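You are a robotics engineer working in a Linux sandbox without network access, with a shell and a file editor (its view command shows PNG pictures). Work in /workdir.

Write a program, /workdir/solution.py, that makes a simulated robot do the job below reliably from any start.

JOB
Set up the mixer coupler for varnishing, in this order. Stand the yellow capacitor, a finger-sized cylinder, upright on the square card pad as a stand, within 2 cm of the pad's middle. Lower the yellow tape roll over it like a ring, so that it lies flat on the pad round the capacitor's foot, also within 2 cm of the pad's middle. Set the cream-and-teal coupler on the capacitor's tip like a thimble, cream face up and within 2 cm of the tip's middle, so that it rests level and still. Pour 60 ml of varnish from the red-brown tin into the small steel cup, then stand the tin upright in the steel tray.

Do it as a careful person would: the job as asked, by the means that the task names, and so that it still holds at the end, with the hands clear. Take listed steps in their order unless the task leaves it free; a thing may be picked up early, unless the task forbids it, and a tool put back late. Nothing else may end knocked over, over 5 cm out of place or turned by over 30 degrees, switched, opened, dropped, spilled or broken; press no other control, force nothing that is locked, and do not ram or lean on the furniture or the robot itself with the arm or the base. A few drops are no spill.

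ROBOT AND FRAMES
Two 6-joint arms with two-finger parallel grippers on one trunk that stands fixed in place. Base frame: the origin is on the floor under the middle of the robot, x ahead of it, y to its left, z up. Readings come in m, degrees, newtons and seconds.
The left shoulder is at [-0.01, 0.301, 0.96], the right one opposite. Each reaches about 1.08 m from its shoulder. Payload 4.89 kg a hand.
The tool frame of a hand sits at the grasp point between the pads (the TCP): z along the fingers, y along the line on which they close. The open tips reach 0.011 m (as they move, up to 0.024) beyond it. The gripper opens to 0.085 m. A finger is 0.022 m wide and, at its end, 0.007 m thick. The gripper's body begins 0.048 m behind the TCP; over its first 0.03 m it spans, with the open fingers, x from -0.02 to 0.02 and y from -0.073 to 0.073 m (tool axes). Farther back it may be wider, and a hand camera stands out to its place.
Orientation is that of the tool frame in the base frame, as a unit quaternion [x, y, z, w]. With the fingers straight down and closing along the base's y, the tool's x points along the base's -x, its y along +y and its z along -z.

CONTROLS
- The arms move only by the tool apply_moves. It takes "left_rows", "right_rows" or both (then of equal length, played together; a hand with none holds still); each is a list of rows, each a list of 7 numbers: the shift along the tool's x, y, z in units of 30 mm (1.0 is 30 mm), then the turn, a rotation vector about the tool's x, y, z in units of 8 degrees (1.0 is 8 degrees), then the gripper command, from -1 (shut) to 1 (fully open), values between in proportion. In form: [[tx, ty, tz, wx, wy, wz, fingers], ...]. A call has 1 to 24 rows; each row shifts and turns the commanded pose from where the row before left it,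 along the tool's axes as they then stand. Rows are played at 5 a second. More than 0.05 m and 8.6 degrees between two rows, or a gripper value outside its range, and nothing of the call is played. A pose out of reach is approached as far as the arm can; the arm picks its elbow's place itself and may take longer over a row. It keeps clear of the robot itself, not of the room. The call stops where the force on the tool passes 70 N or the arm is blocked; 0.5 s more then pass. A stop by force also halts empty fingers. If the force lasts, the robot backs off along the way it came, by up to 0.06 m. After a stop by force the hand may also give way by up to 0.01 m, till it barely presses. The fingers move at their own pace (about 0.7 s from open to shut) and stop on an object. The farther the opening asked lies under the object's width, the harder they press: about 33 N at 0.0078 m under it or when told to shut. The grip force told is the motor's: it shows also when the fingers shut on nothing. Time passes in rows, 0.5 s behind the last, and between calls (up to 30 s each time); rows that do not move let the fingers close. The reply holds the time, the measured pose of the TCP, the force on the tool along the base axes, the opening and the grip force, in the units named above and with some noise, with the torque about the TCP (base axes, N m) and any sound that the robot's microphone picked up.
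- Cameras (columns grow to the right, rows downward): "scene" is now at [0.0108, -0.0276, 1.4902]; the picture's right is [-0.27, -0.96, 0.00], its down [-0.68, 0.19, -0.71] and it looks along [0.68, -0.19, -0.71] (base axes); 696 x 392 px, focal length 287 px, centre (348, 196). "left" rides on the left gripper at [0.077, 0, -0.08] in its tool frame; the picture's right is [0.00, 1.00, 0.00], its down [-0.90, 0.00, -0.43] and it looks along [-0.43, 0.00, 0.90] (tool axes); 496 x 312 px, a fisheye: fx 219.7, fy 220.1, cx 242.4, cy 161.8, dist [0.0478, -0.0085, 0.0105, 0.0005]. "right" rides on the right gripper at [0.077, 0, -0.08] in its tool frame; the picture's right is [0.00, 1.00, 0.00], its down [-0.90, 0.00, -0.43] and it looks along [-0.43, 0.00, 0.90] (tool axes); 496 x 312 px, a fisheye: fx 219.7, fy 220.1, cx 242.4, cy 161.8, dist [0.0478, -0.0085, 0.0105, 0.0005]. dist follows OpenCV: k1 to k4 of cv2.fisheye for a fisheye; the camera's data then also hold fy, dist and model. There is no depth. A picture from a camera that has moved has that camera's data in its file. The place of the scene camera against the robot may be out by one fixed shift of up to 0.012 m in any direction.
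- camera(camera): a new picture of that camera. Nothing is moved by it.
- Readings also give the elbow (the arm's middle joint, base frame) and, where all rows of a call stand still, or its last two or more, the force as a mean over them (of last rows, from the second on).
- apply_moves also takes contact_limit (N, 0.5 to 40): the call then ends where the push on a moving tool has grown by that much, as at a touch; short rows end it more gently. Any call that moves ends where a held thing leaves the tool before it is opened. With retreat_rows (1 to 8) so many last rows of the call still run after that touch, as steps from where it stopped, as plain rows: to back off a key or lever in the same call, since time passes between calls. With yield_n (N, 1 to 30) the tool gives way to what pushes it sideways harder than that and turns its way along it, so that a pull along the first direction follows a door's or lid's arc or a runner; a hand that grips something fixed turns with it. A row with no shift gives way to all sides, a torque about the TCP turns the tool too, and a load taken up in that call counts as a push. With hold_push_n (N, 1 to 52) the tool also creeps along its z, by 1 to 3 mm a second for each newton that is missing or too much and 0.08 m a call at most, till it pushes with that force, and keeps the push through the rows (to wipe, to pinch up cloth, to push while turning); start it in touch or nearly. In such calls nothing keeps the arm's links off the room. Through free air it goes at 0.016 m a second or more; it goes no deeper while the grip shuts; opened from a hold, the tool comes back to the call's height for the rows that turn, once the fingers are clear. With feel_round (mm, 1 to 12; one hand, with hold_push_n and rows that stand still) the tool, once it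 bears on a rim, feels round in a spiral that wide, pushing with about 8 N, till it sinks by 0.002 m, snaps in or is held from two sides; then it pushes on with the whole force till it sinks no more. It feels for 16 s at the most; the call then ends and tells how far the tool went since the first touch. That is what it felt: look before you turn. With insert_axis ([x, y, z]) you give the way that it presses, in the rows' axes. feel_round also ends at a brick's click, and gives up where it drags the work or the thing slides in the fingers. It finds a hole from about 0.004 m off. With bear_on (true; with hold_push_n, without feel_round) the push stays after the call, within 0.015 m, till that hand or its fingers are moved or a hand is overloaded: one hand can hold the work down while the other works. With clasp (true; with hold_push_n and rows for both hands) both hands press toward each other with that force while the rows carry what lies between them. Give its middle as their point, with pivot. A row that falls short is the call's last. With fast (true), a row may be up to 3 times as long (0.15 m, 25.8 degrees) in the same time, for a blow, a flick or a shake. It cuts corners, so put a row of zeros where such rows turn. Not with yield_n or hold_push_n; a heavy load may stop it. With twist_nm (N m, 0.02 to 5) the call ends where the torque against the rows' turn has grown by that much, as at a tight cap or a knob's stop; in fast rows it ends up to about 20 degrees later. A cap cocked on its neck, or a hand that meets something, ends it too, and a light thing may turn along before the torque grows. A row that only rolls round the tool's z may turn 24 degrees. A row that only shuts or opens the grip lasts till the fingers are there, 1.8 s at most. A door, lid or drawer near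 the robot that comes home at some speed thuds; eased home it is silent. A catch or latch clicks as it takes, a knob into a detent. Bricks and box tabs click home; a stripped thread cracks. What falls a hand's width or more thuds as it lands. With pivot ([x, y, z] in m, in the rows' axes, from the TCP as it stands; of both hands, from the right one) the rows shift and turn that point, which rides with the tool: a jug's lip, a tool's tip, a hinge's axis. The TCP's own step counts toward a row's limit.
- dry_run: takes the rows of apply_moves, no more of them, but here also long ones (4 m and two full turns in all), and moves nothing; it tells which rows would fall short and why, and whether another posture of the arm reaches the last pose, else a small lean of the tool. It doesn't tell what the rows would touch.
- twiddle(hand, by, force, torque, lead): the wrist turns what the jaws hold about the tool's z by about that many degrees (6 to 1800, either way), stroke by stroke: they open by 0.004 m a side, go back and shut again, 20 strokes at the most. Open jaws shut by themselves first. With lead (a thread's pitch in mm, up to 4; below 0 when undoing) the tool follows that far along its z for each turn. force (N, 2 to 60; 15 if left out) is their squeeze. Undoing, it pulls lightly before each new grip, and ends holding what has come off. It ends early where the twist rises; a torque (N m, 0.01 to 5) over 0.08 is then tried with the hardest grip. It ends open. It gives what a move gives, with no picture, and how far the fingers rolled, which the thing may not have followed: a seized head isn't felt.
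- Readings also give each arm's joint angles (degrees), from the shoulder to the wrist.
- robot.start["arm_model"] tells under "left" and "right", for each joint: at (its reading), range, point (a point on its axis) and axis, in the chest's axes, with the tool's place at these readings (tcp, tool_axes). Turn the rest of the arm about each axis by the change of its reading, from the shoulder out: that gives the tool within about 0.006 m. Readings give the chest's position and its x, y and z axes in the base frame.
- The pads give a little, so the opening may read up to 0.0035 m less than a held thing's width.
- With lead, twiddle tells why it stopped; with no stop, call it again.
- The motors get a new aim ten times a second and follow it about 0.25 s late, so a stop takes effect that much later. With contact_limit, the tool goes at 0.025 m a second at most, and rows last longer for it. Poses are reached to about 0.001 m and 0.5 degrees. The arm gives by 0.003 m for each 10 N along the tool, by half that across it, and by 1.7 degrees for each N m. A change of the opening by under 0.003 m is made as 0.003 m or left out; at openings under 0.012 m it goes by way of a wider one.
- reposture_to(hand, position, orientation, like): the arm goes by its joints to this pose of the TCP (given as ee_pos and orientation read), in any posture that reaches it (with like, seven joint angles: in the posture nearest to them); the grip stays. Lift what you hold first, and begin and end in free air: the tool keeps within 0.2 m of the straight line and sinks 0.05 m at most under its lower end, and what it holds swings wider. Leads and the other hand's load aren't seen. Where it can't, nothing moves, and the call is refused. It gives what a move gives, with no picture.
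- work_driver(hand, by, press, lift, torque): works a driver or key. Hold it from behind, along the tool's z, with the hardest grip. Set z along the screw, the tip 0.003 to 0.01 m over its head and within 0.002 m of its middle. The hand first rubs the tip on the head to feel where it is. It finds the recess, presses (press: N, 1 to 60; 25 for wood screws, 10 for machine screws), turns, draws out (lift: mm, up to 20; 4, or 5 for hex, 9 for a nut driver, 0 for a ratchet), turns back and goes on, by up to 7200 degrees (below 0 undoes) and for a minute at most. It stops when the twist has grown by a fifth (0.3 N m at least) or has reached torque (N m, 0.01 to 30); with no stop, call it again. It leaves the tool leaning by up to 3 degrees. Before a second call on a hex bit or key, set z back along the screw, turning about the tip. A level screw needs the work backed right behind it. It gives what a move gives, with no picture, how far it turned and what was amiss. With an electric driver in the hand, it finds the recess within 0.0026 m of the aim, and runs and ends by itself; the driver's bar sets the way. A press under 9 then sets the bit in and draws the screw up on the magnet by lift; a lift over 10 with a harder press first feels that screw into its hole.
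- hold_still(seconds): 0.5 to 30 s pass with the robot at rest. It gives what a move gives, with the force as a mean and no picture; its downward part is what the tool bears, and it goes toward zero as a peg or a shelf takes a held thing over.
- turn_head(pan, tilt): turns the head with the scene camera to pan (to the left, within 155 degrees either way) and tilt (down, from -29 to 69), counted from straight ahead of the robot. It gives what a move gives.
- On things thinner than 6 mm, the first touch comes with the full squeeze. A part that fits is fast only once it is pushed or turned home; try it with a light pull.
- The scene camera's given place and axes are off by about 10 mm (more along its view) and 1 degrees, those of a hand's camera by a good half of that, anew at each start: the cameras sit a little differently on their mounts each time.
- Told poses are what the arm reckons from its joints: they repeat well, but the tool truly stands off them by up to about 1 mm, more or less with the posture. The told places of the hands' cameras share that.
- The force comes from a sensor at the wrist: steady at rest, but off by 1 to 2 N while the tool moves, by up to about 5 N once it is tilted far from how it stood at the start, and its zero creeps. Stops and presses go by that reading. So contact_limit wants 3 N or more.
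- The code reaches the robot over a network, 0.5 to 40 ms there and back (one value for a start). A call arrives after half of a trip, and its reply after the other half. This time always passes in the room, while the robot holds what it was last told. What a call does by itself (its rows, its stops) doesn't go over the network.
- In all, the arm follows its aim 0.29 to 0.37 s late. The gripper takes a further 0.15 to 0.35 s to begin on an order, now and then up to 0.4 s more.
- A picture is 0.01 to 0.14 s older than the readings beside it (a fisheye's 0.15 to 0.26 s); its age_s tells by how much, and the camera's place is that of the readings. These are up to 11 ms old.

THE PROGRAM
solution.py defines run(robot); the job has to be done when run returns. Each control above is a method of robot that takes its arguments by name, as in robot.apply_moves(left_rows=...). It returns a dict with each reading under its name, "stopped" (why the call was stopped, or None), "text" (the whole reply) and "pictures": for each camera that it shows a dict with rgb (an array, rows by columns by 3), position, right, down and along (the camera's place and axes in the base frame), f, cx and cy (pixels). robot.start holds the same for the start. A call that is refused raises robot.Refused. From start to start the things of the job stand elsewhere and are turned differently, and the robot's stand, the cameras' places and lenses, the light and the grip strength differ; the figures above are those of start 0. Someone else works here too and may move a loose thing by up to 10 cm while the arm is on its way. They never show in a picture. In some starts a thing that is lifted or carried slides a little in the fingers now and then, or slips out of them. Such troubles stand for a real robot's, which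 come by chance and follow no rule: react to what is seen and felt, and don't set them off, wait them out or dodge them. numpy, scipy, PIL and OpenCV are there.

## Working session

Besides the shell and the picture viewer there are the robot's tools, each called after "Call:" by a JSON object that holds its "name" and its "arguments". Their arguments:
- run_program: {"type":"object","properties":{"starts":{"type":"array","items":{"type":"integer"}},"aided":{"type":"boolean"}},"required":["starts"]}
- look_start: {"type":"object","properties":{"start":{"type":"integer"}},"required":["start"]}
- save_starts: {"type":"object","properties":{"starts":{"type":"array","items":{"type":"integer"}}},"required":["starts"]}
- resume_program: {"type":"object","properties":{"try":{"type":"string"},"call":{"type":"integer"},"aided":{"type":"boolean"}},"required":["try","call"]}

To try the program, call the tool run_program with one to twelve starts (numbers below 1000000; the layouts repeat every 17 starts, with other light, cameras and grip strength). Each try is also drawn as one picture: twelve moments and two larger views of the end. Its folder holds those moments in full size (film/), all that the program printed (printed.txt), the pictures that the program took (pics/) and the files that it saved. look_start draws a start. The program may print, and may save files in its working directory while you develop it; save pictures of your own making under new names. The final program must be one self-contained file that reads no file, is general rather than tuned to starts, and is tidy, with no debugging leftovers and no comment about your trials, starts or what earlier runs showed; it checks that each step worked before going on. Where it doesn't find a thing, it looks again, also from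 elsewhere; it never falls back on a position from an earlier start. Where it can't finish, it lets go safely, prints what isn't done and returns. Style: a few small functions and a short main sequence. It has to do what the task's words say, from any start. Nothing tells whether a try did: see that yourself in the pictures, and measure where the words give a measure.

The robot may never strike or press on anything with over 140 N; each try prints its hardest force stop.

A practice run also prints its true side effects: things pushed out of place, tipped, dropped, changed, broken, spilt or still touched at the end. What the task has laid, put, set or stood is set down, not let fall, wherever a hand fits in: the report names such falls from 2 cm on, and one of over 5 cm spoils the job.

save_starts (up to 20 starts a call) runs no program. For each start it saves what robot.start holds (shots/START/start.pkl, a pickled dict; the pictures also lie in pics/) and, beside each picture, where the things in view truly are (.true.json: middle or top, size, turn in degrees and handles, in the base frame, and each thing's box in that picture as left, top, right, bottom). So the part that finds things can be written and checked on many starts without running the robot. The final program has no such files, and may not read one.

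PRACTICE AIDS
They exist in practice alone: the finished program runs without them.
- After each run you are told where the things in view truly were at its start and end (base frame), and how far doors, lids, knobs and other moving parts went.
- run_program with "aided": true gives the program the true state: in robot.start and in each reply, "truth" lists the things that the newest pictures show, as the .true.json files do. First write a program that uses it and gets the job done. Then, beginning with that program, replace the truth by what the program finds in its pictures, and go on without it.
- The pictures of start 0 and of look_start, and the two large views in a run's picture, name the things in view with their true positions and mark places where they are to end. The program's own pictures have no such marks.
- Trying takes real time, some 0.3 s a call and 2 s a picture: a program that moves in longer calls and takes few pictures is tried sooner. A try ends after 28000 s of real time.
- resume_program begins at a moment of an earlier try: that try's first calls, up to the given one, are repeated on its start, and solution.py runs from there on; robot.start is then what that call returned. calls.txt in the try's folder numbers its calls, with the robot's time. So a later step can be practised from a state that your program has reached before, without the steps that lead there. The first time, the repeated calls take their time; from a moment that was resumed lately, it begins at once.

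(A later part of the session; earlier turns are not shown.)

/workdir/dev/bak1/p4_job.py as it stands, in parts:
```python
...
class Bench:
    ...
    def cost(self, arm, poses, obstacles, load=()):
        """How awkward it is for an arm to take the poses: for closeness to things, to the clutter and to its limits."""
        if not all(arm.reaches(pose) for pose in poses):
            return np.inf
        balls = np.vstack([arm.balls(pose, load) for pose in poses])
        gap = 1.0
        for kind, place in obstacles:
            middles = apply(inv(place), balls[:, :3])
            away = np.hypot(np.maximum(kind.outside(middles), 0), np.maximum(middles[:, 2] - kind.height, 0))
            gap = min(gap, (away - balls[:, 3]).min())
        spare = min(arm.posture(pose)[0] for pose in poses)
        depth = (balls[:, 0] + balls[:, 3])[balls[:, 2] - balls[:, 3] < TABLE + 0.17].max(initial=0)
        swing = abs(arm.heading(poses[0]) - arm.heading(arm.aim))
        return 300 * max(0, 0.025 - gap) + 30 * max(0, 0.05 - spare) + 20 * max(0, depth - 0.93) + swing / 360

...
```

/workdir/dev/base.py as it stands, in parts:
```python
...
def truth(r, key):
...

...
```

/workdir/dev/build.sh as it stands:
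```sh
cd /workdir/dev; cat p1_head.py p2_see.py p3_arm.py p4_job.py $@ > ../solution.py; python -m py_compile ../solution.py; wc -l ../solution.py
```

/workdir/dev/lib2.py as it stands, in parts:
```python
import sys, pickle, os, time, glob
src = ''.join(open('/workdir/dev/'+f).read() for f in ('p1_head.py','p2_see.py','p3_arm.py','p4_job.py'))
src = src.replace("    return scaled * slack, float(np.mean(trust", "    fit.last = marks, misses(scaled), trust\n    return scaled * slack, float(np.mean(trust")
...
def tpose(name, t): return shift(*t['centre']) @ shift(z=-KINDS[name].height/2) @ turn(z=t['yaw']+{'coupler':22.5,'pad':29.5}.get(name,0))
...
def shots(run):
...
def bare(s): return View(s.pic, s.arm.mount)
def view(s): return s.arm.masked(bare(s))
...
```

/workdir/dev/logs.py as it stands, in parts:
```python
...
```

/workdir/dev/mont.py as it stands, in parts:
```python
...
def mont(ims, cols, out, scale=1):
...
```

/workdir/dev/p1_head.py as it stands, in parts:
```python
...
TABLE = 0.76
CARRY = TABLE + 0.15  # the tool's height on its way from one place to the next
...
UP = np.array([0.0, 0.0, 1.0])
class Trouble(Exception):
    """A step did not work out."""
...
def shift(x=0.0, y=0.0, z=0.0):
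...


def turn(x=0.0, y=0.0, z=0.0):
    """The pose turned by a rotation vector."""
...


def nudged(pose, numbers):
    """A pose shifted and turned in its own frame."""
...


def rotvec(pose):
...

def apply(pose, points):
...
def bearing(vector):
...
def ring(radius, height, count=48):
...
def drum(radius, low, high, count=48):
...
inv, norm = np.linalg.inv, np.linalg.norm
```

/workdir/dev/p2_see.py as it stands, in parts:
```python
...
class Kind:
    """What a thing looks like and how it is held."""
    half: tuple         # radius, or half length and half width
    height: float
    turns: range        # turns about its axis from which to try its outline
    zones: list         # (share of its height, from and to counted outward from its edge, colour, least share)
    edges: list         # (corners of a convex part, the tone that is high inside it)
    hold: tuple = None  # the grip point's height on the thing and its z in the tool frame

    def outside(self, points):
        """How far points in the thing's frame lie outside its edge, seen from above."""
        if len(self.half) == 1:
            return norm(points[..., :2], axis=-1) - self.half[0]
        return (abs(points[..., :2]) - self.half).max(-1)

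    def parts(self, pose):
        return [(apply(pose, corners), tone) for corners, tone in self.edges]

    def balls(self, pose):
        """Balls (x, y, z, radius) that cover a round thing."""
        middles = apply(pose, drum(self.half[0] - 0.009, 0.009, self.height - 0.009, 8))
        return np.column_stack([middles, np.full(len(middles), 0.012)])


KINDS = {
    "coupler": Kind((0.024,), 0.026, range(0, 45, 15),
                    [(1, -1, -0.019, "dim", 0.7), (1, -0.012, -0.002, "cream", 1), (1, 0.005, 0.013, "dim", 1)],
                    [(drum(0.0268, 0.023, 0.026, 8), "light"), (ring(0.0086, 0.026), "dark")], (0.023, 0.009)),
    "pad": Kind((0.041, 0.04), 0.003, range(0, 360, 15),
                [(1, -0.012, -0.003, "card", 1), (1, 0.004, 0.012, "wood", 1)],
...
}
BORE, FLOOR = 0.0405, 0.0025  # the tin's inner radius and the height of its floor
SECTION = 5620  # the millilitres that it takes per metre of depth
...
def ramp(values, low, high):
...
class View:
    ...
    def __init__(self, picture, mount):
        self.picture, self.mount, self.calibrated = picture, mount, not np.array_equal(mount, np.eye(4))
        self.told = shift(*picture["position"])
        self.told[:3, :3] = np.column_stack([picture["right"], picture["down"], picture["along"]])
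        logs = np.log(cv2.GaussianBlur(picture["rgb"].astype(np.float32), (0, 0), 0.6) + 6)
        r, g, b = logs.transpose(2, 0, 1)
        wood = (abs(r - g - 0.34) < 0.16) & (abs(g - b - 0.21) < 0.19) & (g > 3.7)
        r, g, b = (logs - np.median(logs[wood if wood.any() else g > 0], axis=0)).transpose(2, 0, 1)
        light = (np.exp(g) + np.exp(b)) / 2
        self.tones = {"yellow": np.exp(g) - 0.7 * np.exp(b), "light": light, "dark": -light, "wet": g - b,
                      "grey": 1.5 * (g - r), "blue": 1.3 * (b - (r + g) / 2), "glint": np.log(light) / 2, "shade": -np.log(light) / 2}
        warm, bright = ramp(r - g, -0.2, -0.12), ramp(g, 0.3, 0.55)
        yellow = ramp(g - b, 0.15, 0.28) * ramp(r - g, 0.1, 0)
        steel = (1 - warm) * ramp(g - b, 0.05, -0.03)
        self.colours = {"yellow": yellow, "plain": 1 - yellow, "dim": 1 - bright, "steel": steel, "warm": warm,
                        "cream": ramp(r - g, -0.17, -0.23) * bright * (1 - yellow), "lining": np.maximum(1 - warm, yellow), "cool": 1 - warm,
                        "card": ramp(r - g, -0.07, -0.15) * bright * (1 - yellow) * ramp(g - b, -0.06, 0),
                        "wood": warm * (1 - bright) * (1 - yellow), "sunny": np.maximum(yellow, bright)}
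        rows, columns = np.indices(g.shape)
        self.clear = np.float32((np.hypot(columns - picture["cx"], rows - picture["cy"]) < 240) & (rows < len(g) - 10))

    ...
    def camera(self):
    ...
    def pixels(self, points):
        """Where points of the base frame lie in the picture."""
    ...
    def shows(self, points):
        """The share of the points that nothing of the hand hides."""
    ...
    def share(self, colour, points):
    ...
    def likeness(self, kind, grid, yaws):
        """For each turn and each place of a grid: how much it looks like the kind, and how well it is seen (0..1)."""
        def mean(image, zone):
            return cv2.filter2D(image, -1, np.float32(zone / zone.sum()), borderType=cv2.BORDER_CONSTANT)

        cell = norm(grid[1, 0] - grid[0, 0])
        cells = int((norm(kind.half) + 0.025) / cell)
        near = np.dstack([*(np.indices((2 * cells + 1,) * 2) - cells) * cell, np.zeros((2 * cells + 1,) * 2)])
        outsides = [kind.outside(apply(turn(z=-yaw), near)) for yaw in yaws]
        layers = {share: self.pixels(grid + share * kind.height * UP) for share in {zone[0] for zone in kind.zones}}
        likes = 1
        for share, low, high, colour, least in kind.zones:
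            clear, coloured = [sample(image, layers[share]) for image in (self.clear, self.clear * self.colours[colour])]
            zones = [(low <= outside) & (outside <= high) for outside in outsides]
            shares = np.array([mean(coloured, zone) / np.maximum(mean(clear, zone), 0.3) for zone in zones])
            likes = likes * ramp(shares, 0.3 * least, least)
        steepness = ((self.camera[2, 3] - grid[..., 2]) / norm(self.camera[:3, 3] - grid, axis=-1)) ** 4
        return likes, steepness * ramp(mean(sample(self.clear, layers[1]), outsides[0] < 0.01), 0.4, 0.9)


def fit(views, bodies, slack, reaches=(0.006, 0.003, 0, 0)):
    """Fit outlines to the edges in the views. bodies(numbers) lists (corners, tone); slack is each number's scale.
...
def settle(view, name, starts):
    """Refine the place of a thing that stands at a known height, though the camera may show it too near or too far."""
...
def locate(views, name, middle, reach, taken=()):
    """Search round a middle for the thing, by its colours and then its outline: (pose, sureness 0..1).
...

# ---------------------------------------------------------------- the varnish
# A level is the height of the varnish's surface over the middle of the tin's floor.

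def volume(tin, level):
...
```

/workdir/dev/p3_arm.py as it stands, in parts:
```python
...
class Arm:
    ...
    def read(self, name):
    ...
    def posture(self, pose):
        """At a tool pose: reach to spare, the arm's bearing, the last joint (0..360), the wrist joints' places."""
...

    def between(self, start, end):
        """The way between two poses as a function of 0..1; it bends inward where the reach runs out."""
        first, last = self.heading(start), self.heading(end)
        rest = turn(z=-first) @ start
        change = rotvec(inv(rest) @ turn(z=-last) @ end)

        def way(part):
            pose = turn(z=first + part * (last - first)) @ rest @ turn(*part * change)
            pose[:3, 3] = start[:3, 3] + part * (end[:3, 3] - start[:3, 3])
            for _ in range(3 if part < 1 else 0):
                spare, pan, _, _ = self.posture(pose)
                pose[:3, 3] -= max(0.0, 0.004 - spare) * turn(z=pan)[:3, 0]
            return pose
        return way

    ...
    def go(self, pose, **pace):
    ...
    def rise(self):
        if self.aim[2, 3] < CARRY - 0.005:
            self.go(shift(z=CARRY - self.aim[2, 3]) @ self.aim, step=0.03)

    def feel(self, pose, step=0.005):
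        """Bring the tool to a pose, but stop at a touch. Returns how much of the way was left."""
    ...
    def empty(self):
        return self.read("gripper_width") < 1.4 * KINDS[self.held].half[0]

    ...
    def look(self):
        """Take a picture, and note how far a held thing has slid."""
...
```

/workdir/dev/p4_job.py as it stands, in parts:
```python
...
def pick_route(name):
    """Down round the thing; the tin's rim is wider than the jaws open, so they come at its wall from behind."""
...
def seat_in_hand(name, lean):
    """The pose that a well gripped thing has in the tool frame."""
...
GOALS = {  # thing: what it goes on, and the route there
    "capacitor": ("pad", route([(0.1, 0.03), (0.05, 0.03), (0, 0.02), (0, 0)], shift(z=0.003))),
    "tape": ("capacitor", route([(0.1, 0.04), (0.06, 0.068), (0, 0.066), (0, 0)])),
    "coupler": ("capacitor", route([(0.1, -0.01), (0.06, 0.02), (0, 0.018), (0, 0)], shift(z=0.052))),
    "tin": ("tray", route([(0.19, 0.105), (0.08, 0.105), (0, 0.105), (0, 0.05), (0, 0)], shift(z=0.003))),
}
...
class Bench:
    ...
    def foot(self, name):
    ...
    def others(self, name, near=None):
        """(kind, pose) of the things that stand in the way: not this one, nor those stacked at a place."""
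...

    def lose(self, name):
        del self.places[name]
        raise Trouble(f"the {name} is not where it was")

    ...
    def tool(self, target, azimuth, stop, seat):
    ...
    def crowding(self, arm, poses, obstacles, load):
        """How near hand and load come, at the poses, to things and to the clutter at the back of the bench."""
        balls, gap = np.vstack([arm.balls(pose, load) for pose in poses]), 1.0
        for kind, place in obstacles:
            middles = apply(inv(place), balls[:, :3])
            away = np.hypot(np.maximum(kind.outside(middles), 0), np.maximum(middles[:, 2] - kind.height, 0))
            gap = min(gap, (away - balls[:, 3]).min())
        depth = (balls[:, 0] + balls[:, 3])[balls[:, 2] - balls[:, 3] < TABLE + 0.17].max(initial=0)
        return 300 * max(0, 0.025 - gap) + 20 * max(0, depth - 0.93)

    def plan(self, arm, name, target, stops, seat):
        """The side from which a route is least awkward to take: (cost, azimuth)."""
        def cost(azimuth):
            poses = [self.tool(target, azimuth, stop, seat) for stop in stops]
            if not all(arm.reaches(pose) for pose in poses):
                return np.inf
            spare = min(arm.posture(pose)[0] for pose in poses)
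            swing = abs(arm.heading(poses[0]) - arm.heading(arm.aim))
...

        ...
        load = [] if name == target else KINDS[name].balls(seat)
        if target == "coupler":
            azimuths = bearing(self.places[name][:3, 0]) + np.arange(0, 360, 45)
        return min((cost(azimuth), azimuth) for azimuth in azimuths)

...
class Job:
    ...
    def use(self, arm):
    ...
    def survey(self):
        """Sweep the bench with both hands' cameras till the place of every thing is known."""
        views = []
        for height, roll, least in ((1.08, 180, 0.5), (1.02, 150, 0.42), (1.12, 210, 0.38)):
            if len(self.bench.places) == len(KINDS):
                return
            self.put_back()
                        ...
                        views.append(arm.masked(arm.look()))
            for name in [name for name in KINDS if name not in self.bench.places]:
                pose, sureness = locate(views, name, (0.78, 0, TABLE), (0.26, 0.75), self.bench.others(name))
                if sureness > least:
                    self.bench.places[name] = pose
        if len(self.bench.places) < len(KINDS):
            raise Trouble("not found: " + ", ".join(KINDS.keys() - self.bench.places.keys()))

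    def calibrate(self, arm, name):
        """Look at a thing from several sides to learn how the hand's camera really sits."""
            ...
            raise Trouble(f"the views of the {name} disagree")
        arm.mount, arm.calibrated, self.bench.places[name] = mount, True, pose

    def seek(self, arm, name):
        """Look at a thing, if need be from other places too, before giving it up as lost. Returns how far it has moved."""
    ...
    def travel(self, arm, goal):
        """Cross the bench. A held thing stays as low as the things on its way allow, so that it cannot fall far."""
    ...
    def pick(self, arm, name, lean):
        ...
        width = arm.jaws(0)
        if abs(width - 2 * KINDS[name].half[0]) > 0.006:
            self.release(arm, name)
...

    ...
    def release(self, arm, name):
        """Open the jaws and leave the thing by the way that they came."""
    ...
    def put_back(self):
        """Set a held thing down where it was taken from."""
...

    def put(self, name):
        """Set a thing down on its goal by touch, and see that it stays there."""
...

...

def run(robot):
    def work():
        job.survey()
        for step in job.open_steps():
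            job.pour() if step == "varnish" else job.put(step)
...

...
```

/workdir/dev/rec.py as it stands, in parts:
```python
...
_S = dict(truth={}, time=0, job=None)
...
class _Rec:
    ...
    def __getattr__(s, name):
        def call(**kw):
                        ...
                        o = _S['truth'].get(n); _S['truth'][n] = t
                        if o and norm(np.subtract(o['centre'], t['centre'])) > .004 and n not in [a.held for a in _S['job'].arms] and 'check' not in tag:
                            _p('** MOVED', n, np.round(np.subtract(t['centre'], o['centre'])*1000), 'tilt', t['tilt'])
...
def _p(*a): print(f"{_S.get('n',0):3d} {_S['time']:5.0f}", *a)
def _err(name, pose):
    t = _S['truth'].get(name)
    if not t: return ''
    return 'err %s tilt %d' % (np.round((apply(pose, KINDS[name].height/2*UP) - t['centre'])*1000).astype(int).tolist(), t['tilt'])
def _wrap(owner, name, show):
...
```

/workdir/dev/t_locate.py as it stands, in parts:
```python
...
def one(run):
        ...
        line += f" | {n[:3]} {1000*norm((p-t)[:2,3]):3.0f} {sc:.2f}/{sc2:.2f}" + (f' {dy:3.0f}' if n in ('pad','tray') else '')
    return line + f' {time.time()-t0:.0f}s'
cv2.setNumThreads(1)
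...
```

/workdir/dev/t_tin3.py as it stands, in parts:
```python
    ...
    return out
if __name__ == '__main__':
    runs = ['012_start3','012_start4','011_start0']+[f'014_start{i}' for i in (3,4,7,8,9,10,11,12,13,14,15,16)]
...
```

```bash
cd /workdir/dev; python - <<'E'
s=open('p2_see.py').read()
s=s.replace('''    hold: tuple = None  # the grip point's height on the thing and its z in the tool frame
''','''    hold: tuple = None  # the grip point's height on the thing and its z in the tool frame
    sides: range = range(0, 360, 10)  # from which it can be gripped
''')
s=s.replace('''        """Balls (x, y, z, radius) that cover a round thing."""
        middles = apply(pose, drum(self.half[0] - 0.009,''','''        """Balls (x, y, z, radius) that cover it."""
        middles = apply(pose, drum(max(self.half) - 0.009,''')
s=s.replace('''(ring(0.0086, 0.026), "dark")], (0.023, 0.009)),''','''(ring(0.0086, 0.026), "dark")],
                    (0.023, 0.009), range(0, 360, 45)),''')
s=s.replace('''BORE, FLOOR =''','''THINGS = list(KINDS)

# Things that have fallen over. The x of one that lies on its side points to its top.
HUB, FLANGE = drum(0.0205, 0, 0.022), drum(0.0268, 0.022, 0.026, 8)
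FLIPPED, ASLANT = shift(z=0.026) @ turn(y=180), shift(-0.017, 0, 0.02) @ turn(y=79)
FALLEN = {
    "flipped coupler": Kind((0.021,), 0.026, range(1), [(1, -1, -0.004, "teal", 1), (1, 0.012, 0.02, "warm", 0.7)],
                            [(apply(FLIPPED, HUB), "grey")], (0.019, 0.012)),
    "lying coupler": Kind((0.014, 0.0245), 0.048, range(0, 360, 180),
                          [(0.6, -1, -0.004, "teal", 0.5), (0.6, 0.008, 0.018, "warm", 0.7)],
                          [(apply(ASLANT, HUB), "grey"), (apply(ASLANT, FLANGE), "light")],
                          (0.024, 0.009), range(-15, 16, 15)),
    "lying capacitor": Kind((0.026, 0.0133), 0.0266, range(-5, 6, 10),
                            [(0.5, -1, -0.003, "yellow", 0.85), (0.5, 0.005, 0.014, "plain", 0.9)],
                            [(apply(shift(z=0.0133) @ turn(y=90), drum(0.0133, -0.026, 0.026)), "yellow")],
                            (0.017, 0.012), range(-15, 16, 15)),
}
KINDS.update(FALLEN)
BORE, FLOOR =''')
s=s.replace('''"sunny": np.maximum(yellow, bright)}''','''"sunny": np.maximum(yellow, bright),
                        "teal": ramp(r - g, -0.45, -0.55)}''')
open('p2_see.py','w').write(s)

s=open('p3_arm.py').read()
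s=s.replace('''    def between(self, start, end):
        """The way between two poses as a function of 0..1; it bends inward where the reach runs out."""
''','''    def within_reach(self, pose):
        """The pose, drawn in toward the shoulder as far as need be."""
        for _ in range(3):
            spare, pan, _, _ = self.posture(pose)
            pose = shift(*min(0.0, spare - 0.004) * turn(z=pan)[:3, 0]) @ pose
        return pose

    def between(self, start, end):
        """The way between two poses as a function of 0..1."""
''')
s=s.replace('''            for _ in range(3 if part < 1 else 0):
                spare, pan, _, _ = self.posture(pose)
                pose[:3, 3] -= max(0.0, 0.004 - spare) * turn(z=pan)[:3, 0]
            return pose
''','''            return self.within_reach(pose) if part < 1 else pose
''')
s=s.replace("self.go(shift(z=CARRY - self.aim[2, 3]) @ self.aim, step=0.03)","self.go(self.within_reach(shift(z=CARRY - self.aim[2, 3]) @ self.aim), step=0.03)")
s=s.replace("< 1.4 * KINDS[self.held].half[0]","< 1.4 * KINDS[self.held].half[-1]")
open('p3_arm.py','w').write(s)

s=open('p4_job.py').read()
s=s.replace('''    def lose(self, name):''','''    def missing(self):
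        return [name for name in THINGS if not any(state.endswith(name) for state in self.places)]

    def search(self, views, name, least):
        """Search the whole bench for a thing, standing or fallen over."""
        found = {state: locate(views, state, (0.78, 0, TABLE), (0.26, 0.75), self.others(name))
                 for state in KINDS if state.endswith(name)}
        state = max(found, key=lambda state: found[state][1])
        if found[state][1] > least:
            self.places[state] = found[state][0]

    def lose(self, name):''')
s=s.replace('''        balls, gap = np.vstack([arm.balls(pose, load) for pose in poses]), 1.0
''','''        balls = np.vstack([arm.balls(pose, load) for pose in poses])
        gap = (balls[:, 2] - balls[:, 3])[balls[:, 3] > 0.03].min() - TABLE
''')
s=s.replace('''"""How near hand and load come, at the poses, to things and to the clutter at the back of the bench."""''','''"""How near hand and load come, at the poses, to the bench, the things and the clutter at its back."""''')
s=s.replace('''        if target == "coupler":
            azimuths = bearing(self.places[name][:3, 0]) + np.arange(0, 360, 45)
''','''        if name == target and arm.held != name:
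            azimuths = bearing(self.places[name][:3, 0]) + 180 * (seat[2, 0] > 0) + np.array(KINDS[name].sides)
''')
s=s.replace('''            if len(self.bench.places) == len(KINDS):
''','''            if not self.bench.missing():
''')
s=s.replace('''            for name in [name for name in KINDS if name not in self.bench.places]:
                pose, sureness = locate(views, name, (0.78, 0, TABLE), (0.26, 0.75), self.bench.others(name))
                if sureness > least:
                    self.bench.places[name] = pose
        if len(self.bench.places) < len(KINDS):
            raise Trouble("not found: " + ", ".join(KINDS.keys() - self.bench.places.keys()))
''','''            for name in self.bench.missing():
                self.bench.search(views, name, least)
        if self.bench.missing():
            raise Trouble("not found: " + ", ".join(self.bench.missing()))
''')
s=s.replace('''        arm.mount, arm.calibrated, self.bench.places[name] = mount, True, pose
''','''        arm.mount, arm.calibrated, self.bench.places[name] = mount, True, pose
        return views
''')
s=s.replace("if abs(width - 2 * KINDS[name].half[0]) > 0.006:","if abs(width - 2 * KINDS[name].half[-1]) > 0.006:")
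s=s.replace('''    def put(self, name):''','''    def tumble(self, name):
        """Give a thing that has fallen over a quarter turn toward standing upright."""
        def plan(lean):
            return self.bench.plan(arm, name, name, pick_route(name), seat_in_hand(name, lean))

        self.put_back()
        arm = min(self.arms, key=lambda arm: norm(arm.base - self.bench.foot(name)))
        self.use(arm)
        views = self.calibrate(arm, name)
        if name == "lying capacitor":
            self.bench.places[name] = by_print(views, self.bench.places[name])
        lean = min((-25, -15, 55), key=lambda lean: plan(lean)[0] + (lean != -25))
        self.pick(arm, name, lean)
        lean = 55 if lean < 0 else -25
        arm.seat = seat_in_hand(name, lean)
        goal = self.bench.tool(name, plan(lean)[1], np.eye(4), arm.seat)
        self.travel(arm, shift(z=0.04) @ goal)
        arm.feel(shift(z=-0.01) @ goal)
        self.release(arm, name)
        del self.bench.places[name]

    def take_stock(self):
        """Find all things, and stand up any that have fallen over."""
        self.survey()
        for name in FALLEN:
            if name in self.bench.places:
                self.tumble(name)
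                self.survey()
        if FALLEN.keys() & self.bench.places.keys():
            raise Trouble("a thing has fallen over again")

    def put(self, name):''')
s=s.replace('''        job.survey()
        for step''','''        job.take_stock()
        for step''')
open('p4_job.py','w').write(s)

s=open('p2_see.py').read()
s=s.replace('''

# ---------------------------------------------------------------- the varnish''','''

def by_print(views, pose):
    """The lying capacitor's pose, turned so that x points to its top: the bold print is on that half."""
    def ink(pose):
        points = apply(pose @ shift(z=0.0133) @ turn(y=90), np.vstack([ring(0.0133, z) for z in (0.003, 0.006, 0.009)]))
        facing = [(points - pose[:3, 3] - 0.0133 * UP) @ (view.camera[:3, 3] - points).mean(0) for view in views]
        return sum(view.share("plain", points[face > 0.6 * face.max()]) for view, face in zip(views, facing))

    return max(pose, pose @ turn(z=180), key=ink)


# ---------------------------------------------------------------- the varnish''')
open('p2_see.py','w').write(s)

s=open('rec.py').read()
s=s.replace("t = _S['truth'].get(name)\n    if not t: return ''","t = _S['truth'].get(name.split()[-1])\n    if not t: return ''")
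s=s.replace("n not in [a.held for a in _S['job'].arms]","n not in [(a.held or '-').split()[-1] for a in _S['job'].arms]")
s=s.replace("def run(robot):","_wrap(Job, 'tumble', lambda r, job, name: _p('** tumbled', name, _S['truth'][name.split()[-1]]['tilt']))\ndef run(robot):")
open('rec.py','w').write(s)
E
sh build.sh rec.py
cat > t_fall.py <<'E'
from lib2 import *
from multiprocessing import Pool
def one(a):
    run, first, names = a
    S=[s for s in shots(run).values() if s.i>first and s.tag.startswith('survey')][:10]
    V=[view(s) for s in S]; T={}
    for s in S: T.update(s.truth)
    line=run.ljust(12); t0=time.time()
    for n in names:
        taken=[(KINDS[o],tpose(o,T[o])) for o in (THINGS[:THINGS.index(n)] if first==0 else THINGS) if o!=n and o!='pad' and o in T]
        line+=f' || {n[:3]} tilt {T[n]["tilt"]}'
        for st in KINDS:
            if st.endswith(n):
                p,sc=locate(V,st,(.78,0,TABLE),(.26,.75),taken); line+=f' {st[:2]} {sc:.2f}@{1000*norm((p[:3,3]-T[n]["centre"])[:2]):.0f}'
    return line+f' {time.time()-t0:.0f}s'
cv2.setNumThreads(1)
if __name__=='__main__':
    jobs=[(a.split(':')[0],int(a.split(':')[1]),a.split(':')[2].split(',')) for a in sys.argv[1:]]
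    with Pool(2) as p:
        for l in p.imap(one,jobs): print(l,flush=True)
E
python t_fall.py 016_start32:102:coupler 016_start32:170:coupler 016_start34:53:capacitor $(for k in 29 30 31 33 35 36 37 38 39 40; do echo 016_start$k:0:coupler,capacitor; done)
```

```text
1094 ../solution.pymultiprocessing.pool.RemoteTraceback: 
"""
Traceback (most recent call last):
  File "/workdir/dev/t_fall.py", line 14, in one
    p,sc=locate(V,st,(.78,0,TABLE),(.26,.75),taken); line+=f' {st[:2]} {sc:.2f}@{1000*norm((p[:3,3]-T[n]["centre"])[:2]):.0f}'
         ~~~~~~^^^^^^^^^^^^^^^^^^^^^^^^^^^^^^^^^^^^
  File "<string>", line 315, in locate
  File "<string>", line 262, in likeness
KeyError: 1
"""

The above exception was the direct cause of the following exception:

Traceback (most recent call last):
  File "/workdir/dev/t_fall.py", line 20, in <module>
    for l in p.imap(one,jobs): print(l,flush=True)
             ~~~~~~^^^^^^^^^^
KeyError: 1
```

```bash
cd /workdir/dev; sed -i 's/sample(self.clear, layers\[1\])/sample(self.clear, layers[max(layers)])/' p2_see.py; sh build.sh rec.py
python t_fall.py 016_start32:102:coupler 016_start32:170:coupler 016_start34:53:capacitor $(for k in 29 30 31 33 35 36 37 38 39 40; do echo 016_start$k:0:coupler,capacitor; done)
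```

```text
1094 ../solution.py
016_start32  || cou tilt 180 co 0.30@248 fl 0.98@2 ly 0.39@4 11s
016_start32  || cou tilt 180 co 0.29@249 fl 0.98@2 ly 0.45@3 10s
016_start34  || cap tilt 90 ca 0.23@303 ly 0.37@81 10s
016_start29  || cou tilt 0 co 0.70@4 fl 0.11@501 ly 0.17@485 || cap tilt 0 ca 0.78@11 ly 0.66@2 20s
016_start30  || cou tilt 0 co 0.83@2 fl 0.16@1215 ly 0.15@1213 || cap tilt 0 ca 0.76@4 ly 0.67@482 20s
016_start31  || cou tilt 0 co 0.82@3 fl 0.12@482 ly 0.14@456 || cap tilt 0 ca 0.81@4 ly 0.60@144 21s
016_start33  || cou tilt 0 co 0.82@3 fl 0.25@521 ly 0.27@500 || cap tilt 0 ca 0.83@4 ly 0.78@15 21s
016_start35  || cou tilt 0 co 0.74@8 fl 0.14@543 ly 0.17@515 || cap tilt 0 ca 0.80@8 ly 0.51@336 21s
016_start36  || cou tilt 0 co 0.83@2 fl 0.11@464 ly 0.15@442 || cap tilt 0 ca 0.74@2 ly 0.79@13 21s
016_start37  || cou tilt 0 co 0.79@11 fl 0.28@867 ly 0.27@854 || cap tilt 0 ca 0.83@3 ly 0.66@355 21s
016_start38  || cou tilt 0 co 0.92@5 fl 0.32@548 ly 0.39@547 || cap tilt 0 ca 0.88@6 ly 0.68@318 23s
016_start39  || cou tilt 0 co 0.81@16 fl 0.16@399 ly 0.15@383 || cap tilt 0 ca 0.83@16 ly 0.71@530 23s
016_start40  || cou tilt 0 co 0.96@1 fl 0.22@368 ly 0.27@357 || cap tilt 0 ca 0.89@2 ly 0.59@360 23s
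```

```bash
cd /workdir/dev; python - <<'E'
s=open('p2_see.py').read()
s=s.replace('''                            [(0.5, -1, -0.003, "yellow", 0.85), (0.5, 0.005, 0.014, "plain", 0.9)],''','''                            [(0.5, -1, -0.003, "yellow", 0.85), (0.5, 0.005, 0.014, "plain", 0.9)],''')
open('p2_see.py','w').write(s)
s=open('p4_job.py').read()
s=s.replace("state = max(found, key=lambda state: found[state][1])","state = max(found, key=lambda state: found[state][1] - 0.15 * (state in FALLEN))")
open('p4_job.py','w').write(s)
E
cat > tipx.py <<'E'


_take, _upset = Job.take, []
def _tipping(job, name):
    if name in ('capacitor', 'coupler') and name not in _upset:
        _upset.append(name)
        arm = job.arms[1]; job.use(arm)
        if not arm.calibrated: job.calibrate(arm, name)
        job.pick(arm, name, 50)
        arm.seat = seat_in_hand(name, -30)
        goal = job.bench.tool(name, job.bench.plan(arm, name, name, pick_route(name), arm.seat)[1], np.eye(4), arm.seat)
        job.travel(arm, shift(z=0.04) @ goal); arm.feel(shift(z=-0.025) @ goal); job.release(arm, name); arm.look()
        _p('** upset', _S['truth'][name]['tilt'])
        job.bench.lose(name)
    return _take(job, name)
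Job.take = _tipping
Job.pour = lambda job: None
GOALS['tin'] = GOALS['tin']
_steps = Job.open_steps
Job.open_steps = lambda job: [s for s in _steps(job) if s not in ('varnish', 'tin')]
E
sh build.sh rec.py tipx.py
```

```text
1114 ../solution.py
```

Call:
{"name": "run_program", "arguments": {"starts": [14,3,7], "aided": true}}

```text
start 14: the program ran to its end; ended at 1109 s after 599 calls; force stops 0; side effects: coupler tipped; picture: runs/019_start14/film.png
truly, at the start (base frame, m): 2.25 microfarad fan capacitor middle [0.727, -0.261, 0.786], turned -72.0 degrees; corrugated card pad middle [0.741, -0.067, 0.761], turned 3.0 degrees; insulating tape roll middle [0.889, -0.319, 0.769], turned -123.0 degrees; mixer coupler middle [0.67, -0.173, 0.773], turned -128.0 degrees; varnish tin middle [0.682, 0.17, 0.792], turned -167.0 degrees; steel oil cup middle [0.817, 0.197, 0.783], turned -169.0 degrees; steel parts tray middle [0.727, 0.525, 0.777], turned -23.0 degrees; test probe middle [0.918, -0.166, 0.763], turned 0.0 degrees; test probe middle [0.938, -0.173, 0.763], turned 0.0 degrees; stator shaft middle [1.034, -0.29, 0.806], slid to 0.0 (shut 0.0, open 0.01)
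truly, at the end (base frame, m): 2.25 microfarad fan capacitor middle [0.74, -0.065, 0.789], turned -123.0 degrees; corrugated card pad middle [0.741, -0.067, 0.761], turned 3.0 degrees; insulating tape roll middle [0.74, -0.064, 0.772], turned -83.0 degrees; mixer coupler middle [0.671, -0.183, 0.782], turned -148.0 degrees; varnish tin middle [0.682, 0.17, 0.792], turned -167.0 degrees; steel oil cup middle [0.817, 0.197, 0.783], turned -169.0 degrees; steel parts tray middle [0.727, 0.525, 0.777], turned -23.0 degrees
truly, parts that move: stator shaft slides from 0 (shut) to 10 (open) mm: 0 at the start, 0 to 0 on the way, 0 at the end; sound bar power key slides from 0 (shut) to 2 (open) mm: -0 at the start, -0 to -0 on the way, -0 at the end; blue motor shaft turns from 0 (shut) to 360 (open) degrees: -0 at the start, -0 to -0 on the way, -0 at the end
 58   116 ** upset 90
Trouble: the capacitor is not where it was
118   216 ** tumbled lying capacitor 0
210   364 ** upset 81
Trouble: the coupler is not where it was
Trouble: the views of the flipped coupler disagree
Trouble: the views of the flipped coupler disagree
Trouble: the flipped coupler is not where it was
Trouble: the views of the flipped coupler disagree
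Trouble: the flipped coupler is not where it was
Trouble: the flipped coupler is not where it was
Trouble: the views of the flipped coupler disagree
Trouble: the flipped coupler is not where it was
Not done: coupler

start 3: the program ran to its end; ended at 855 s after 483 calls; force stops 0; side effects: coupler tipped; picture: runs/019_start3/film.png
truly, at the start (base frame, m): 2.25 microfarad fan capacitor middle [0.742, -0.223, 0.786], turned 22.0 degrees; corrugated card pad middle [0.759, 0.047, 0.761], turned 7.0 degrees; insulating tape roll middle [0.761, -0.306, 0.769], turned -8.0 degrees; mixer coupler middle [0.867, 0.064, 0.773], turned 46.0 degrees; varnish tin middle [0.714, 0.303, 0.792], turned 90.0 degrees; steel oil cup middle [0.834, 0.377, 0.783], turned -21.0 degrees; steel parts tray middle [0.863, 0.603, 0.777], turned 137.0 degrees
truly, at the end (base frame, m): 2.25 microfarad fan capacitor middle [0.759, 0.047, 0.789], turned -131.0 degrees; corrugated card pad middle [0.759, 0.047, 0.761], turned 7.0 degrees; insulating tape roll middle [0.759, 0.047, 0.772], turned -15.0 degrees; mixer coupler middle [0.873, 0.07, 0.782], turned 161.0 degrees; varnish tin middle [0.714, 0.303, 0.792], turned 90.0 degrees; steel oil cup middle [0.834, 0.377, 0.783], turned -21.0 degrees; steel parts tray middle [0.863, 0.603, 0.777], turned 137.0 degrees
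truly, parts that move: stator shaft slides from 0 (shut) to 10 (open) mm: 0 at the start, 0 to 0 on the way, 0 at the end; blue motor shaft turns from 0 (shut) to 360 (open) degrees: -0 at the start, -0 to -0 on the way, -0 at the end; sound bar power key slides from 0 (shut) to 2 (open) mm: -0 at the start, -0 to -0 on the way, -0 at the end
 58   117 ** upset 90
Trouble: the capacitor is not where it was
107   204 ** MOVED capacitor [24. 56.  0.] tilt 90
129   244 ** tumbled lying capacitor 0
223   400 ** upset 81
Trouble: the coupler is not where it was
Trouble: the views of the flipped coupler disagree
Trouble: the views of the flipped coupler disagree
Trouble: the views of the flipped coupler disagree
Trouble: the views of the flipped coupler disagree
Trouble: the views of the flipped coupler disagree
Trouble: the views of the flipped coupler disagree
Trouble: the flipped coupler is not where it was
Trouble: the lying coupler is not where it was
Not done: coupler

start 7: the program ran to its end; ended at 693 s after 391 calls; force stops 0; side effects: none; picture: runs/019_start7/film.png
truly, at the start (base frame, m): 2.25 microfarad fan capacitor middle [0.832, -0.348, 0.786], turned -113.0 degrees; corrugated card pad middle [0.736, -0.212, 0.761], turned 60.0 degrees; insulating tape roll middle [0.867, -0.489, 0.769], turned 137.0 degrees; mixer coupler middle [0.661, -0.393, 0.773], turned -16.0 degrees; varnish tin middle [0.638, -0.072, 0.792], turned -38.0 degrees; steel oil cup middle [0.792, -0.057, 0.783], turned 106.0 degrees; steel parts tray middle [0.751, 0.283, 0.777], turned -168.0 degrees
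truly, at the end (base frame, m): 2.25 microfarad fan capacitor middle [0.736, -0.212, 0.789], turned -121.0 degrees; corrugated card pad middle [0.736, -0.212, 0.761], turned 60.0 degrees; insulating tape roll middle [0.737, -0.21, 0.772], turned 137.0 degrees; mixer coupler middle [0.735, -0.209, 0.828], turned -27.0 degrees; varnish tin middle [0.638, -0.072, 0.792], turned -38.0 degrees; steel oil cup middle [0.792, -0.057, 0.783], turned 106.0 degrees; steel parts tray middle [0.751, 0.283, 0.777], turned -168.0 degrees
truly, parts that move: stator shaft slides from 0 (shut) to 10 (open) mm: 0 at the start, 0 to 0 on the way, 0 at the end; blue motor shaft turns from 0 (shut) to 360 (open) degrees: -0 at the start, -0 to -0 on the way, -0 at the end
 58   116 ** upset 90
Trouble: the capacitor is not where it was
118   218 ** tumbled lying capacitor 0
211   365 ** upset 82
Trouble: the coupler is not where it was
329   590 ** MOVED coupler [-5.  1.  0.] tilt 82
337   606 ** tumbled lying coupler 0
370   664 ** MOVED coupler [ 0. -5.  0.] tilt 0
Done.
```

```bash
cd /workdir/dev; grep -h "locate.*\(coupler\|capacitor\) 10" ../runs/019_start14/out.txt | head -12; sed -n '/upset 82/,$p' ../runs/019_start7/out.txt | grep -v "sight calib" | head -60; python - <<'E'
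import sys; sys.path.insert(0,'/workdir/dev')
from lib2 import *
ims=[]
def crop(s,n,h=60,K=2):
    v=bare(s); c=np.int32(v.pixels(np.array(s.truth[n]['centre']))); im=cv2.copyMakeBorder(s.pic['rgb'],h,h,h,h,0)
    if not(0<c[0]<496 and 0<c[1]<312): return None
    return cv2.resize(im[c[1]:c[1]+2*h,c[0]:c[0]+2*h],None,fx=K,fy=K,interpolation=cv2.INTER_CUBIC)
for run in ('019_start14','019_start3'):
    S=[s for s in shots(run).values() if s.truth.get('coupler',{}).get('tilt',0)>60]
    ims+=[x for x in [crop(s,'coupler',25,4) for s in S if s.tag.startswith('survey')][:10] if x is not None][:6]
    ims+=[x for x in [crop(s,'coupler',50,2) for s in S if s.tag.startswith('calib')] if x is not None][:6]
    print(S[3].truth['coupler'])
mont(ims,6,'/workdir/pics/tip.png')
E
```

```text
 22    29 locate coupler 10 0.78 err [-1, -2, 0] tilt 0
 22    29 locate flipped coupler 10 0.13 err [-127, 924, 0] tilt 0
 22    29 locate lying coupler 10 0.14 err [388, -295, 11] tilt 0
 22    29 locate capacitor 10 0.81 err [-2, -1, 0] tilt 0
 22    29 locate lying capacitor 10 0.54 err [246, 269, -13] tilt 0
 82   152 locate capacitor 10 0.23 err [264, 185, 13] tilt 90
 82   152 locate lying capacitor 10 0.85 err [-1, 0, 0] tilt 90
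140   249 locate capacitor 10 0.84 err [0, -1, 0] tilt 0
140   249 locate lying capacitor 10 0.45 err [-2, 2, -13] tilt 0
234   399 locate coupler 10 0.08 err [-4, 16, -9] tilt 81
234   399 locate flipped coupler 10 0.43 err [-1, -2, -9] tilt 81
234   399 locate lying coupler 10 0.4 err [-2, -4, 2] tilt 81
211   365 ** upset 82
Trouble: the coupler is not where it was
236   403 locate coupler 10 0.14 err [331, 664, -10] tilt 82
236   403 locate flipped coupler 10 0.42 err [0, -5, -10] tilt 82
236   403 locate lying coupler 10 0.48 err [-5, -6, 1] tilt 82
258   444 locate coupler 20 0.0 err [126, 403, -10] tilt 82
258   444 locate flipped coupler 20 0.38 err [-5, -5, -10] tilt 82
258   444 locate lying coupler 20 0.41 err [-2, -12, 1] tilt 82
280   492 locate coupler 30 0.12 err [334, 666, -10] tilt 82
280   492 locate flipped coupler 30 0.38 err [-5, -5, -10] tilt 82
280   492 locate lying coupler 30 0.42 err [-2, -12, 1] tilt 82
290   535 locate lying coupler 1 0.5 err [4, 2, 1] tilt 82
298   547 mount 5 [-11.6   6.9   7.6] [ 2.4  3.5 -1.7] 0.72 err [1, 3, 1] tilt 82
298   547 plan right lying coupler lying coupler [ 0.  67.4]
300   551 sight seek:lying coupler<close_in:ly lying coupler moved 5.1 share 0.77 err [-4, 3, 1] tilt 82 
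302   554 sight close_in:lying coupler:lying c lying coupler moved 2.3 share 0.70 err [-2, 1, 1] tilt 82 
304   557 sight close_in:lying coupler:lying c lying coupler moved 1.9 share 0.56 err [-4, 0, 1] tilt 82 
306   559 sight close_in:lying coupler:lying c lying coupler moved inf share 0.20 err [-4, 0, 1] tilt 82 
309   564 plan right lying coupler lying coupler [ 0.  68.4]
311   564 sight seek:lying coupler<close_in:ly lying coupler moved 2.7 share 0.77 err [-4, 3, 1] tilt 82 
313   568 sight close_in:lying coupler:lying c lying coupler moved 2.1 share 0.70 err [-3, 1, 1] tilt 82 
315   571 sight close_in:lying coupler:lying c lying coupler moved 1.8 share 0.55 err [-4, 0, 1] tilt 82 
317   573 sight close_in:lying coupler:lying c lying coupler moved inf share 0.32 err [-4, 0, 1] tilt 82 
320   578 plan right lying coupler lying coupler [ 0.  68.5]
322   579 sight seek:lying coupler<close_in:ly lying coupler moved 3.0 share 0.77 err [-4, 3, 1] tilt 82 
324   583 sight close_in:lying coupler:lying c lying coupler moved 2.1 share 0.70 err [-2, 2, 1] tilt 82 
326   585 sight close_in:lying coupler:lying c lying coupler moved 3.0 share 0.56 err [-4, 0, 1] tilt 82 
328   588 sight close_in:lying coupler:lying c lying coupler moved inf share 0.22 err [-4, 0, 1] tilt 82 
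329   590 ** MOVED coupler [-5.  1.  0.] tilt 82
329   590 width 49.9
333   600 touch, left 3.0
337   606 ** tumbled lying coupler 0
361   642 locate coupler 10 0.7 err [-6, 2, 0] tilt 0
361   642 locate flipped coupler 10 0.23 err [322, -353, 0] tilt 0
361   642 locate lying coupler 10 0.29 err [319, -361, 11] tilt 0
361   642 plan right coupler coupler [  0.  170.3]
363   655 sight seek:coupler<close_in:coupler: coupler moved 7.5 share 1.00 err [1, 0, 0] tilt 0 
365   658 sight close_in:coupler:coupler<pick: coupler moved 2.4 share 1.00 err [2, -2, 0] tilt 0 
367   660 sight close_in:coupler:coupler<pick: coupler moved 2.4 share 1.00 err [2, -4, 0] tilt 0 
369   662 sight close_in:coupler:coupler<pick: coupler moved 2.4 share 1.00 err [3, -6, 0] tilt 0 
370   664 ** MOVED coupler [ 0. -5.  0.] tilt 0
370   664 width 50.4
370   664 plan right coupler capacitor [1.0e-01 1.4e+02]
374   671 sight seek:capacitor<close_in:capaci capacitor moved inf share 0.42 err [0, -1, 0] tilt 0 hand 0.43 err [0, -7, -5] tilt 0
376   673 sight seek:capacitor<close_in:capaci capacitor moved 4.0 share 0.67 err [0, -5, 0] tilt 0 hand 0.57 err [0, -7, -5] tilt 0
378   674 sight close_in:capacitor:coupler<put capacitor moved 0.2 share 0.69 err [0, -5, 0] tilt 0 hand 0.91 err [1, -7, -5] tilt 0
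380   678 sight close_in:capacitor:coupler<put capacitor moved nan share 0.00 err [0, -5, 0] tilt 0 hand 0.90 err [0, -7, -5] tilt 0
382   681 touch, left 3.4
388   688 sight seek:coupler<check:coupler coupler moved 7.5 share 0.99 err [1, 0, 0] tilt 0 
390   690 sight seek:coupler<check:coupler coupler moved 0.0 share 1.00 err [1, 0, 0] tilt 0 
Done.
{'name': 'mixer coupler', 'centre': [0.671, -0.183, 0.782], 'size': [0.052, 0.052, 0.026], 'yaw': -148.0, 'tilt': 81, 'foot_top_z': [0.747, 0.818]}
{'name': 'mixer coupler', 'centre': [0.873, 0.07, 0.782], 'size': [0.052, 0.052, 0.026], 'yaw': 161.0, 'tilt': 81, 'foot_top_z': [0.747, 0.818]}
```

View /workdir/pics/tip.png

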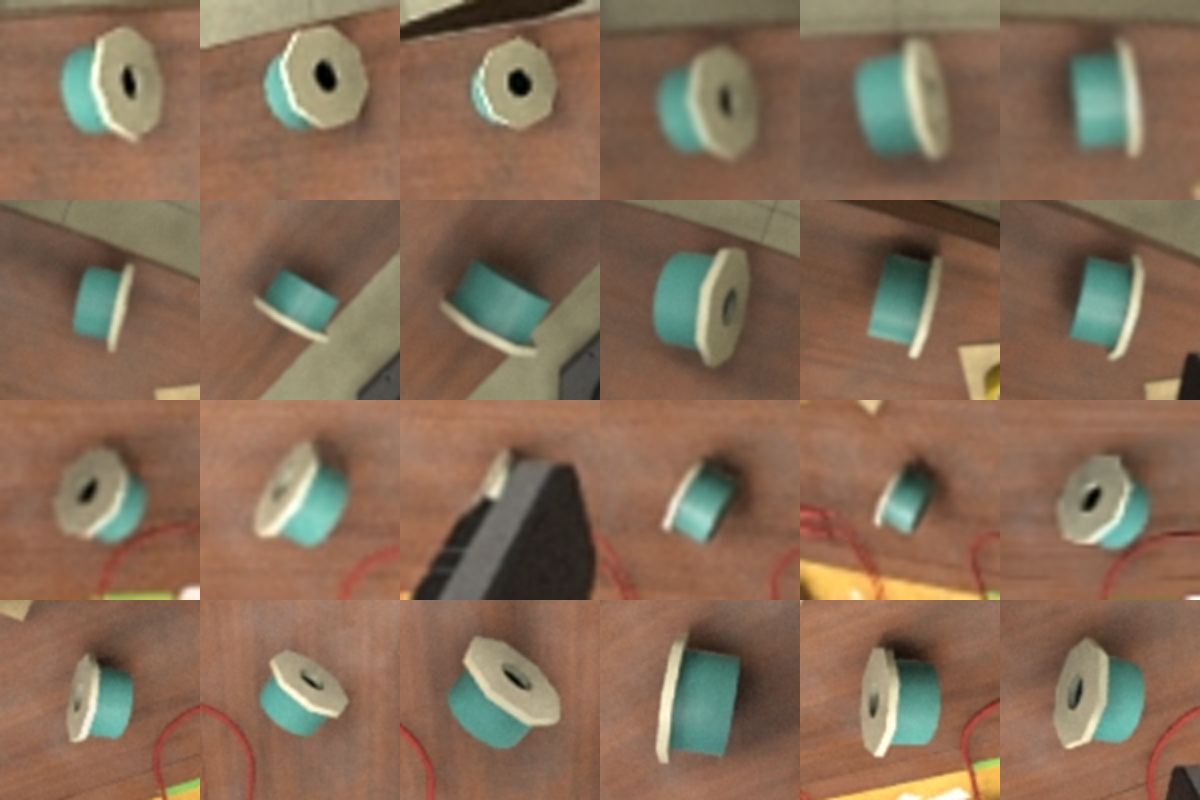

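```bash
cd /workdir/dev; cat > t_lying.py <<'E'
from lib2 import *
from dataclasses import replace
AS=shift(-0.017,0,0.02)@turn(y=81)
H,F=apply(AS,HUB),apply(AS,FLANGE)
var={'old':[(H,'grey'),(F,'light')],'both':[(H,'grey'),(F,'grey light')],'hull':[(np.vstack([H,F]),'grey')],'hull+F':[(np.vstack([H,F]),'grey'),(F,'grey light')],
 'F':[(F,'grey light')], 'both2':[(apply(AS,drum(.0205,0,.024)),'grey'),(apply(AS,drum(.0268,.023,.026,8)),'grey light')]}
D=[]
for run in ('019_start14','019_start3','019_start7'):
    A=list(shots(run).values()); S=[s for s in A if s.truth.get('coupler',{}).get('tilt',0)>60 and not s.arm.held and s.side=='right']
    m=S[0].arm.mount
    for s in S: s.arm.mount=m
    S=[s for s in S if 'survey' not in s.tag][:26]
    c=np.array(S[0].truth['coupler']['centre']); V=[v for v in map(view,S) if v.shows(ring(.025,0)+c)>.8]
    KINDS['lying coupler']=replace(KINDS['lying coupler'],edges=var['both'])
    best=max(((p,*fit(V[:6],lambda n:KINDS['lying coupler'].parts(nudged(p,n)),(.005,.005,.001,0,0,20))) for p in [shift(c[0],c[1],TABLE)@turn(z=y)@shift(.004) for y in range(0,360,30)]),key=lambda r:r[2])
    p=nudged(best[0],best[1]); print(run,len(V),best[2],np.round((apply(p@AS,[0,0,.013])-c)*1000,1)); D.append((V,p))
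for k,e in var.items():
    KINDS['lying coupler']=replace(KINDS['lying coupler'],edges=e); R=[]
    for V,p in D:
        for v in V:
            q,sh=settle(v,'lying coupler',[p@shift(.003,-.003)@turn(z=8)]); q2,sh2=settle(v,'lying coupler',[p@shift(-.004)@turn(z=180)])
            R.append((sh,norm((q-p)[:3,3])*1000,abs(rotvec(inv(p)@q)[2]),sh-sh2))
    R=np.array(R); print(k.ljust(7),'share',np.percentile(R[:,0],[0,10,50]).round(2),'mm',np.percentile(R[:,1],[50,90,100]).round(1),'deg',np.percentile(R[:,2],[50,90,100]).round(0),'margin',np.percentile(R[:,3],[0,10,50]).round(2))
E
python t_lying.py
```

```text
019_start14 26 0.6592152118682861 [ 0.3  0.8 -0. ]
019_start3 1 0.75 [-1.3 -2.1  2.1]
019_start7 22 0.6345207691192627 [-0.4  0.5  0.3]
old     share [0.21 0.56 0.75] mm [ 0.9  2.  37.2] deg [ 0.  1. 11.] margin [-0.08  0.27  0.43]
both    share [0.24 0.63 0.75] mm [ 0.9  1.9 36.7] deg [ 0.  1. 22.] margin [-0.07  0.28  0.44]
hull    share [0.58 0.65 0.79] mm [ 1.2  2.1 10.5] deg [0. 2. 2.] margin [-0.17 -0.07  0.33]
hull+F  share [0.59 0.6  0.84] mm [ 0.9  2.1 10.6] deg [0. 1. 4.] margin [0.02 0.08 0.39]
F       share [0.52 0.59 0.94] mm [ 1.1  5.3 10.5] deg [0. 3. 5.] margin [-0.09 -0.    0.5 ]
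both2   share [0.27 0.56 0.66] mm [ 0.9  2.2 36.8] deg [ 0.  3. 19.] margin [-0.01  0.25  0.32]
```

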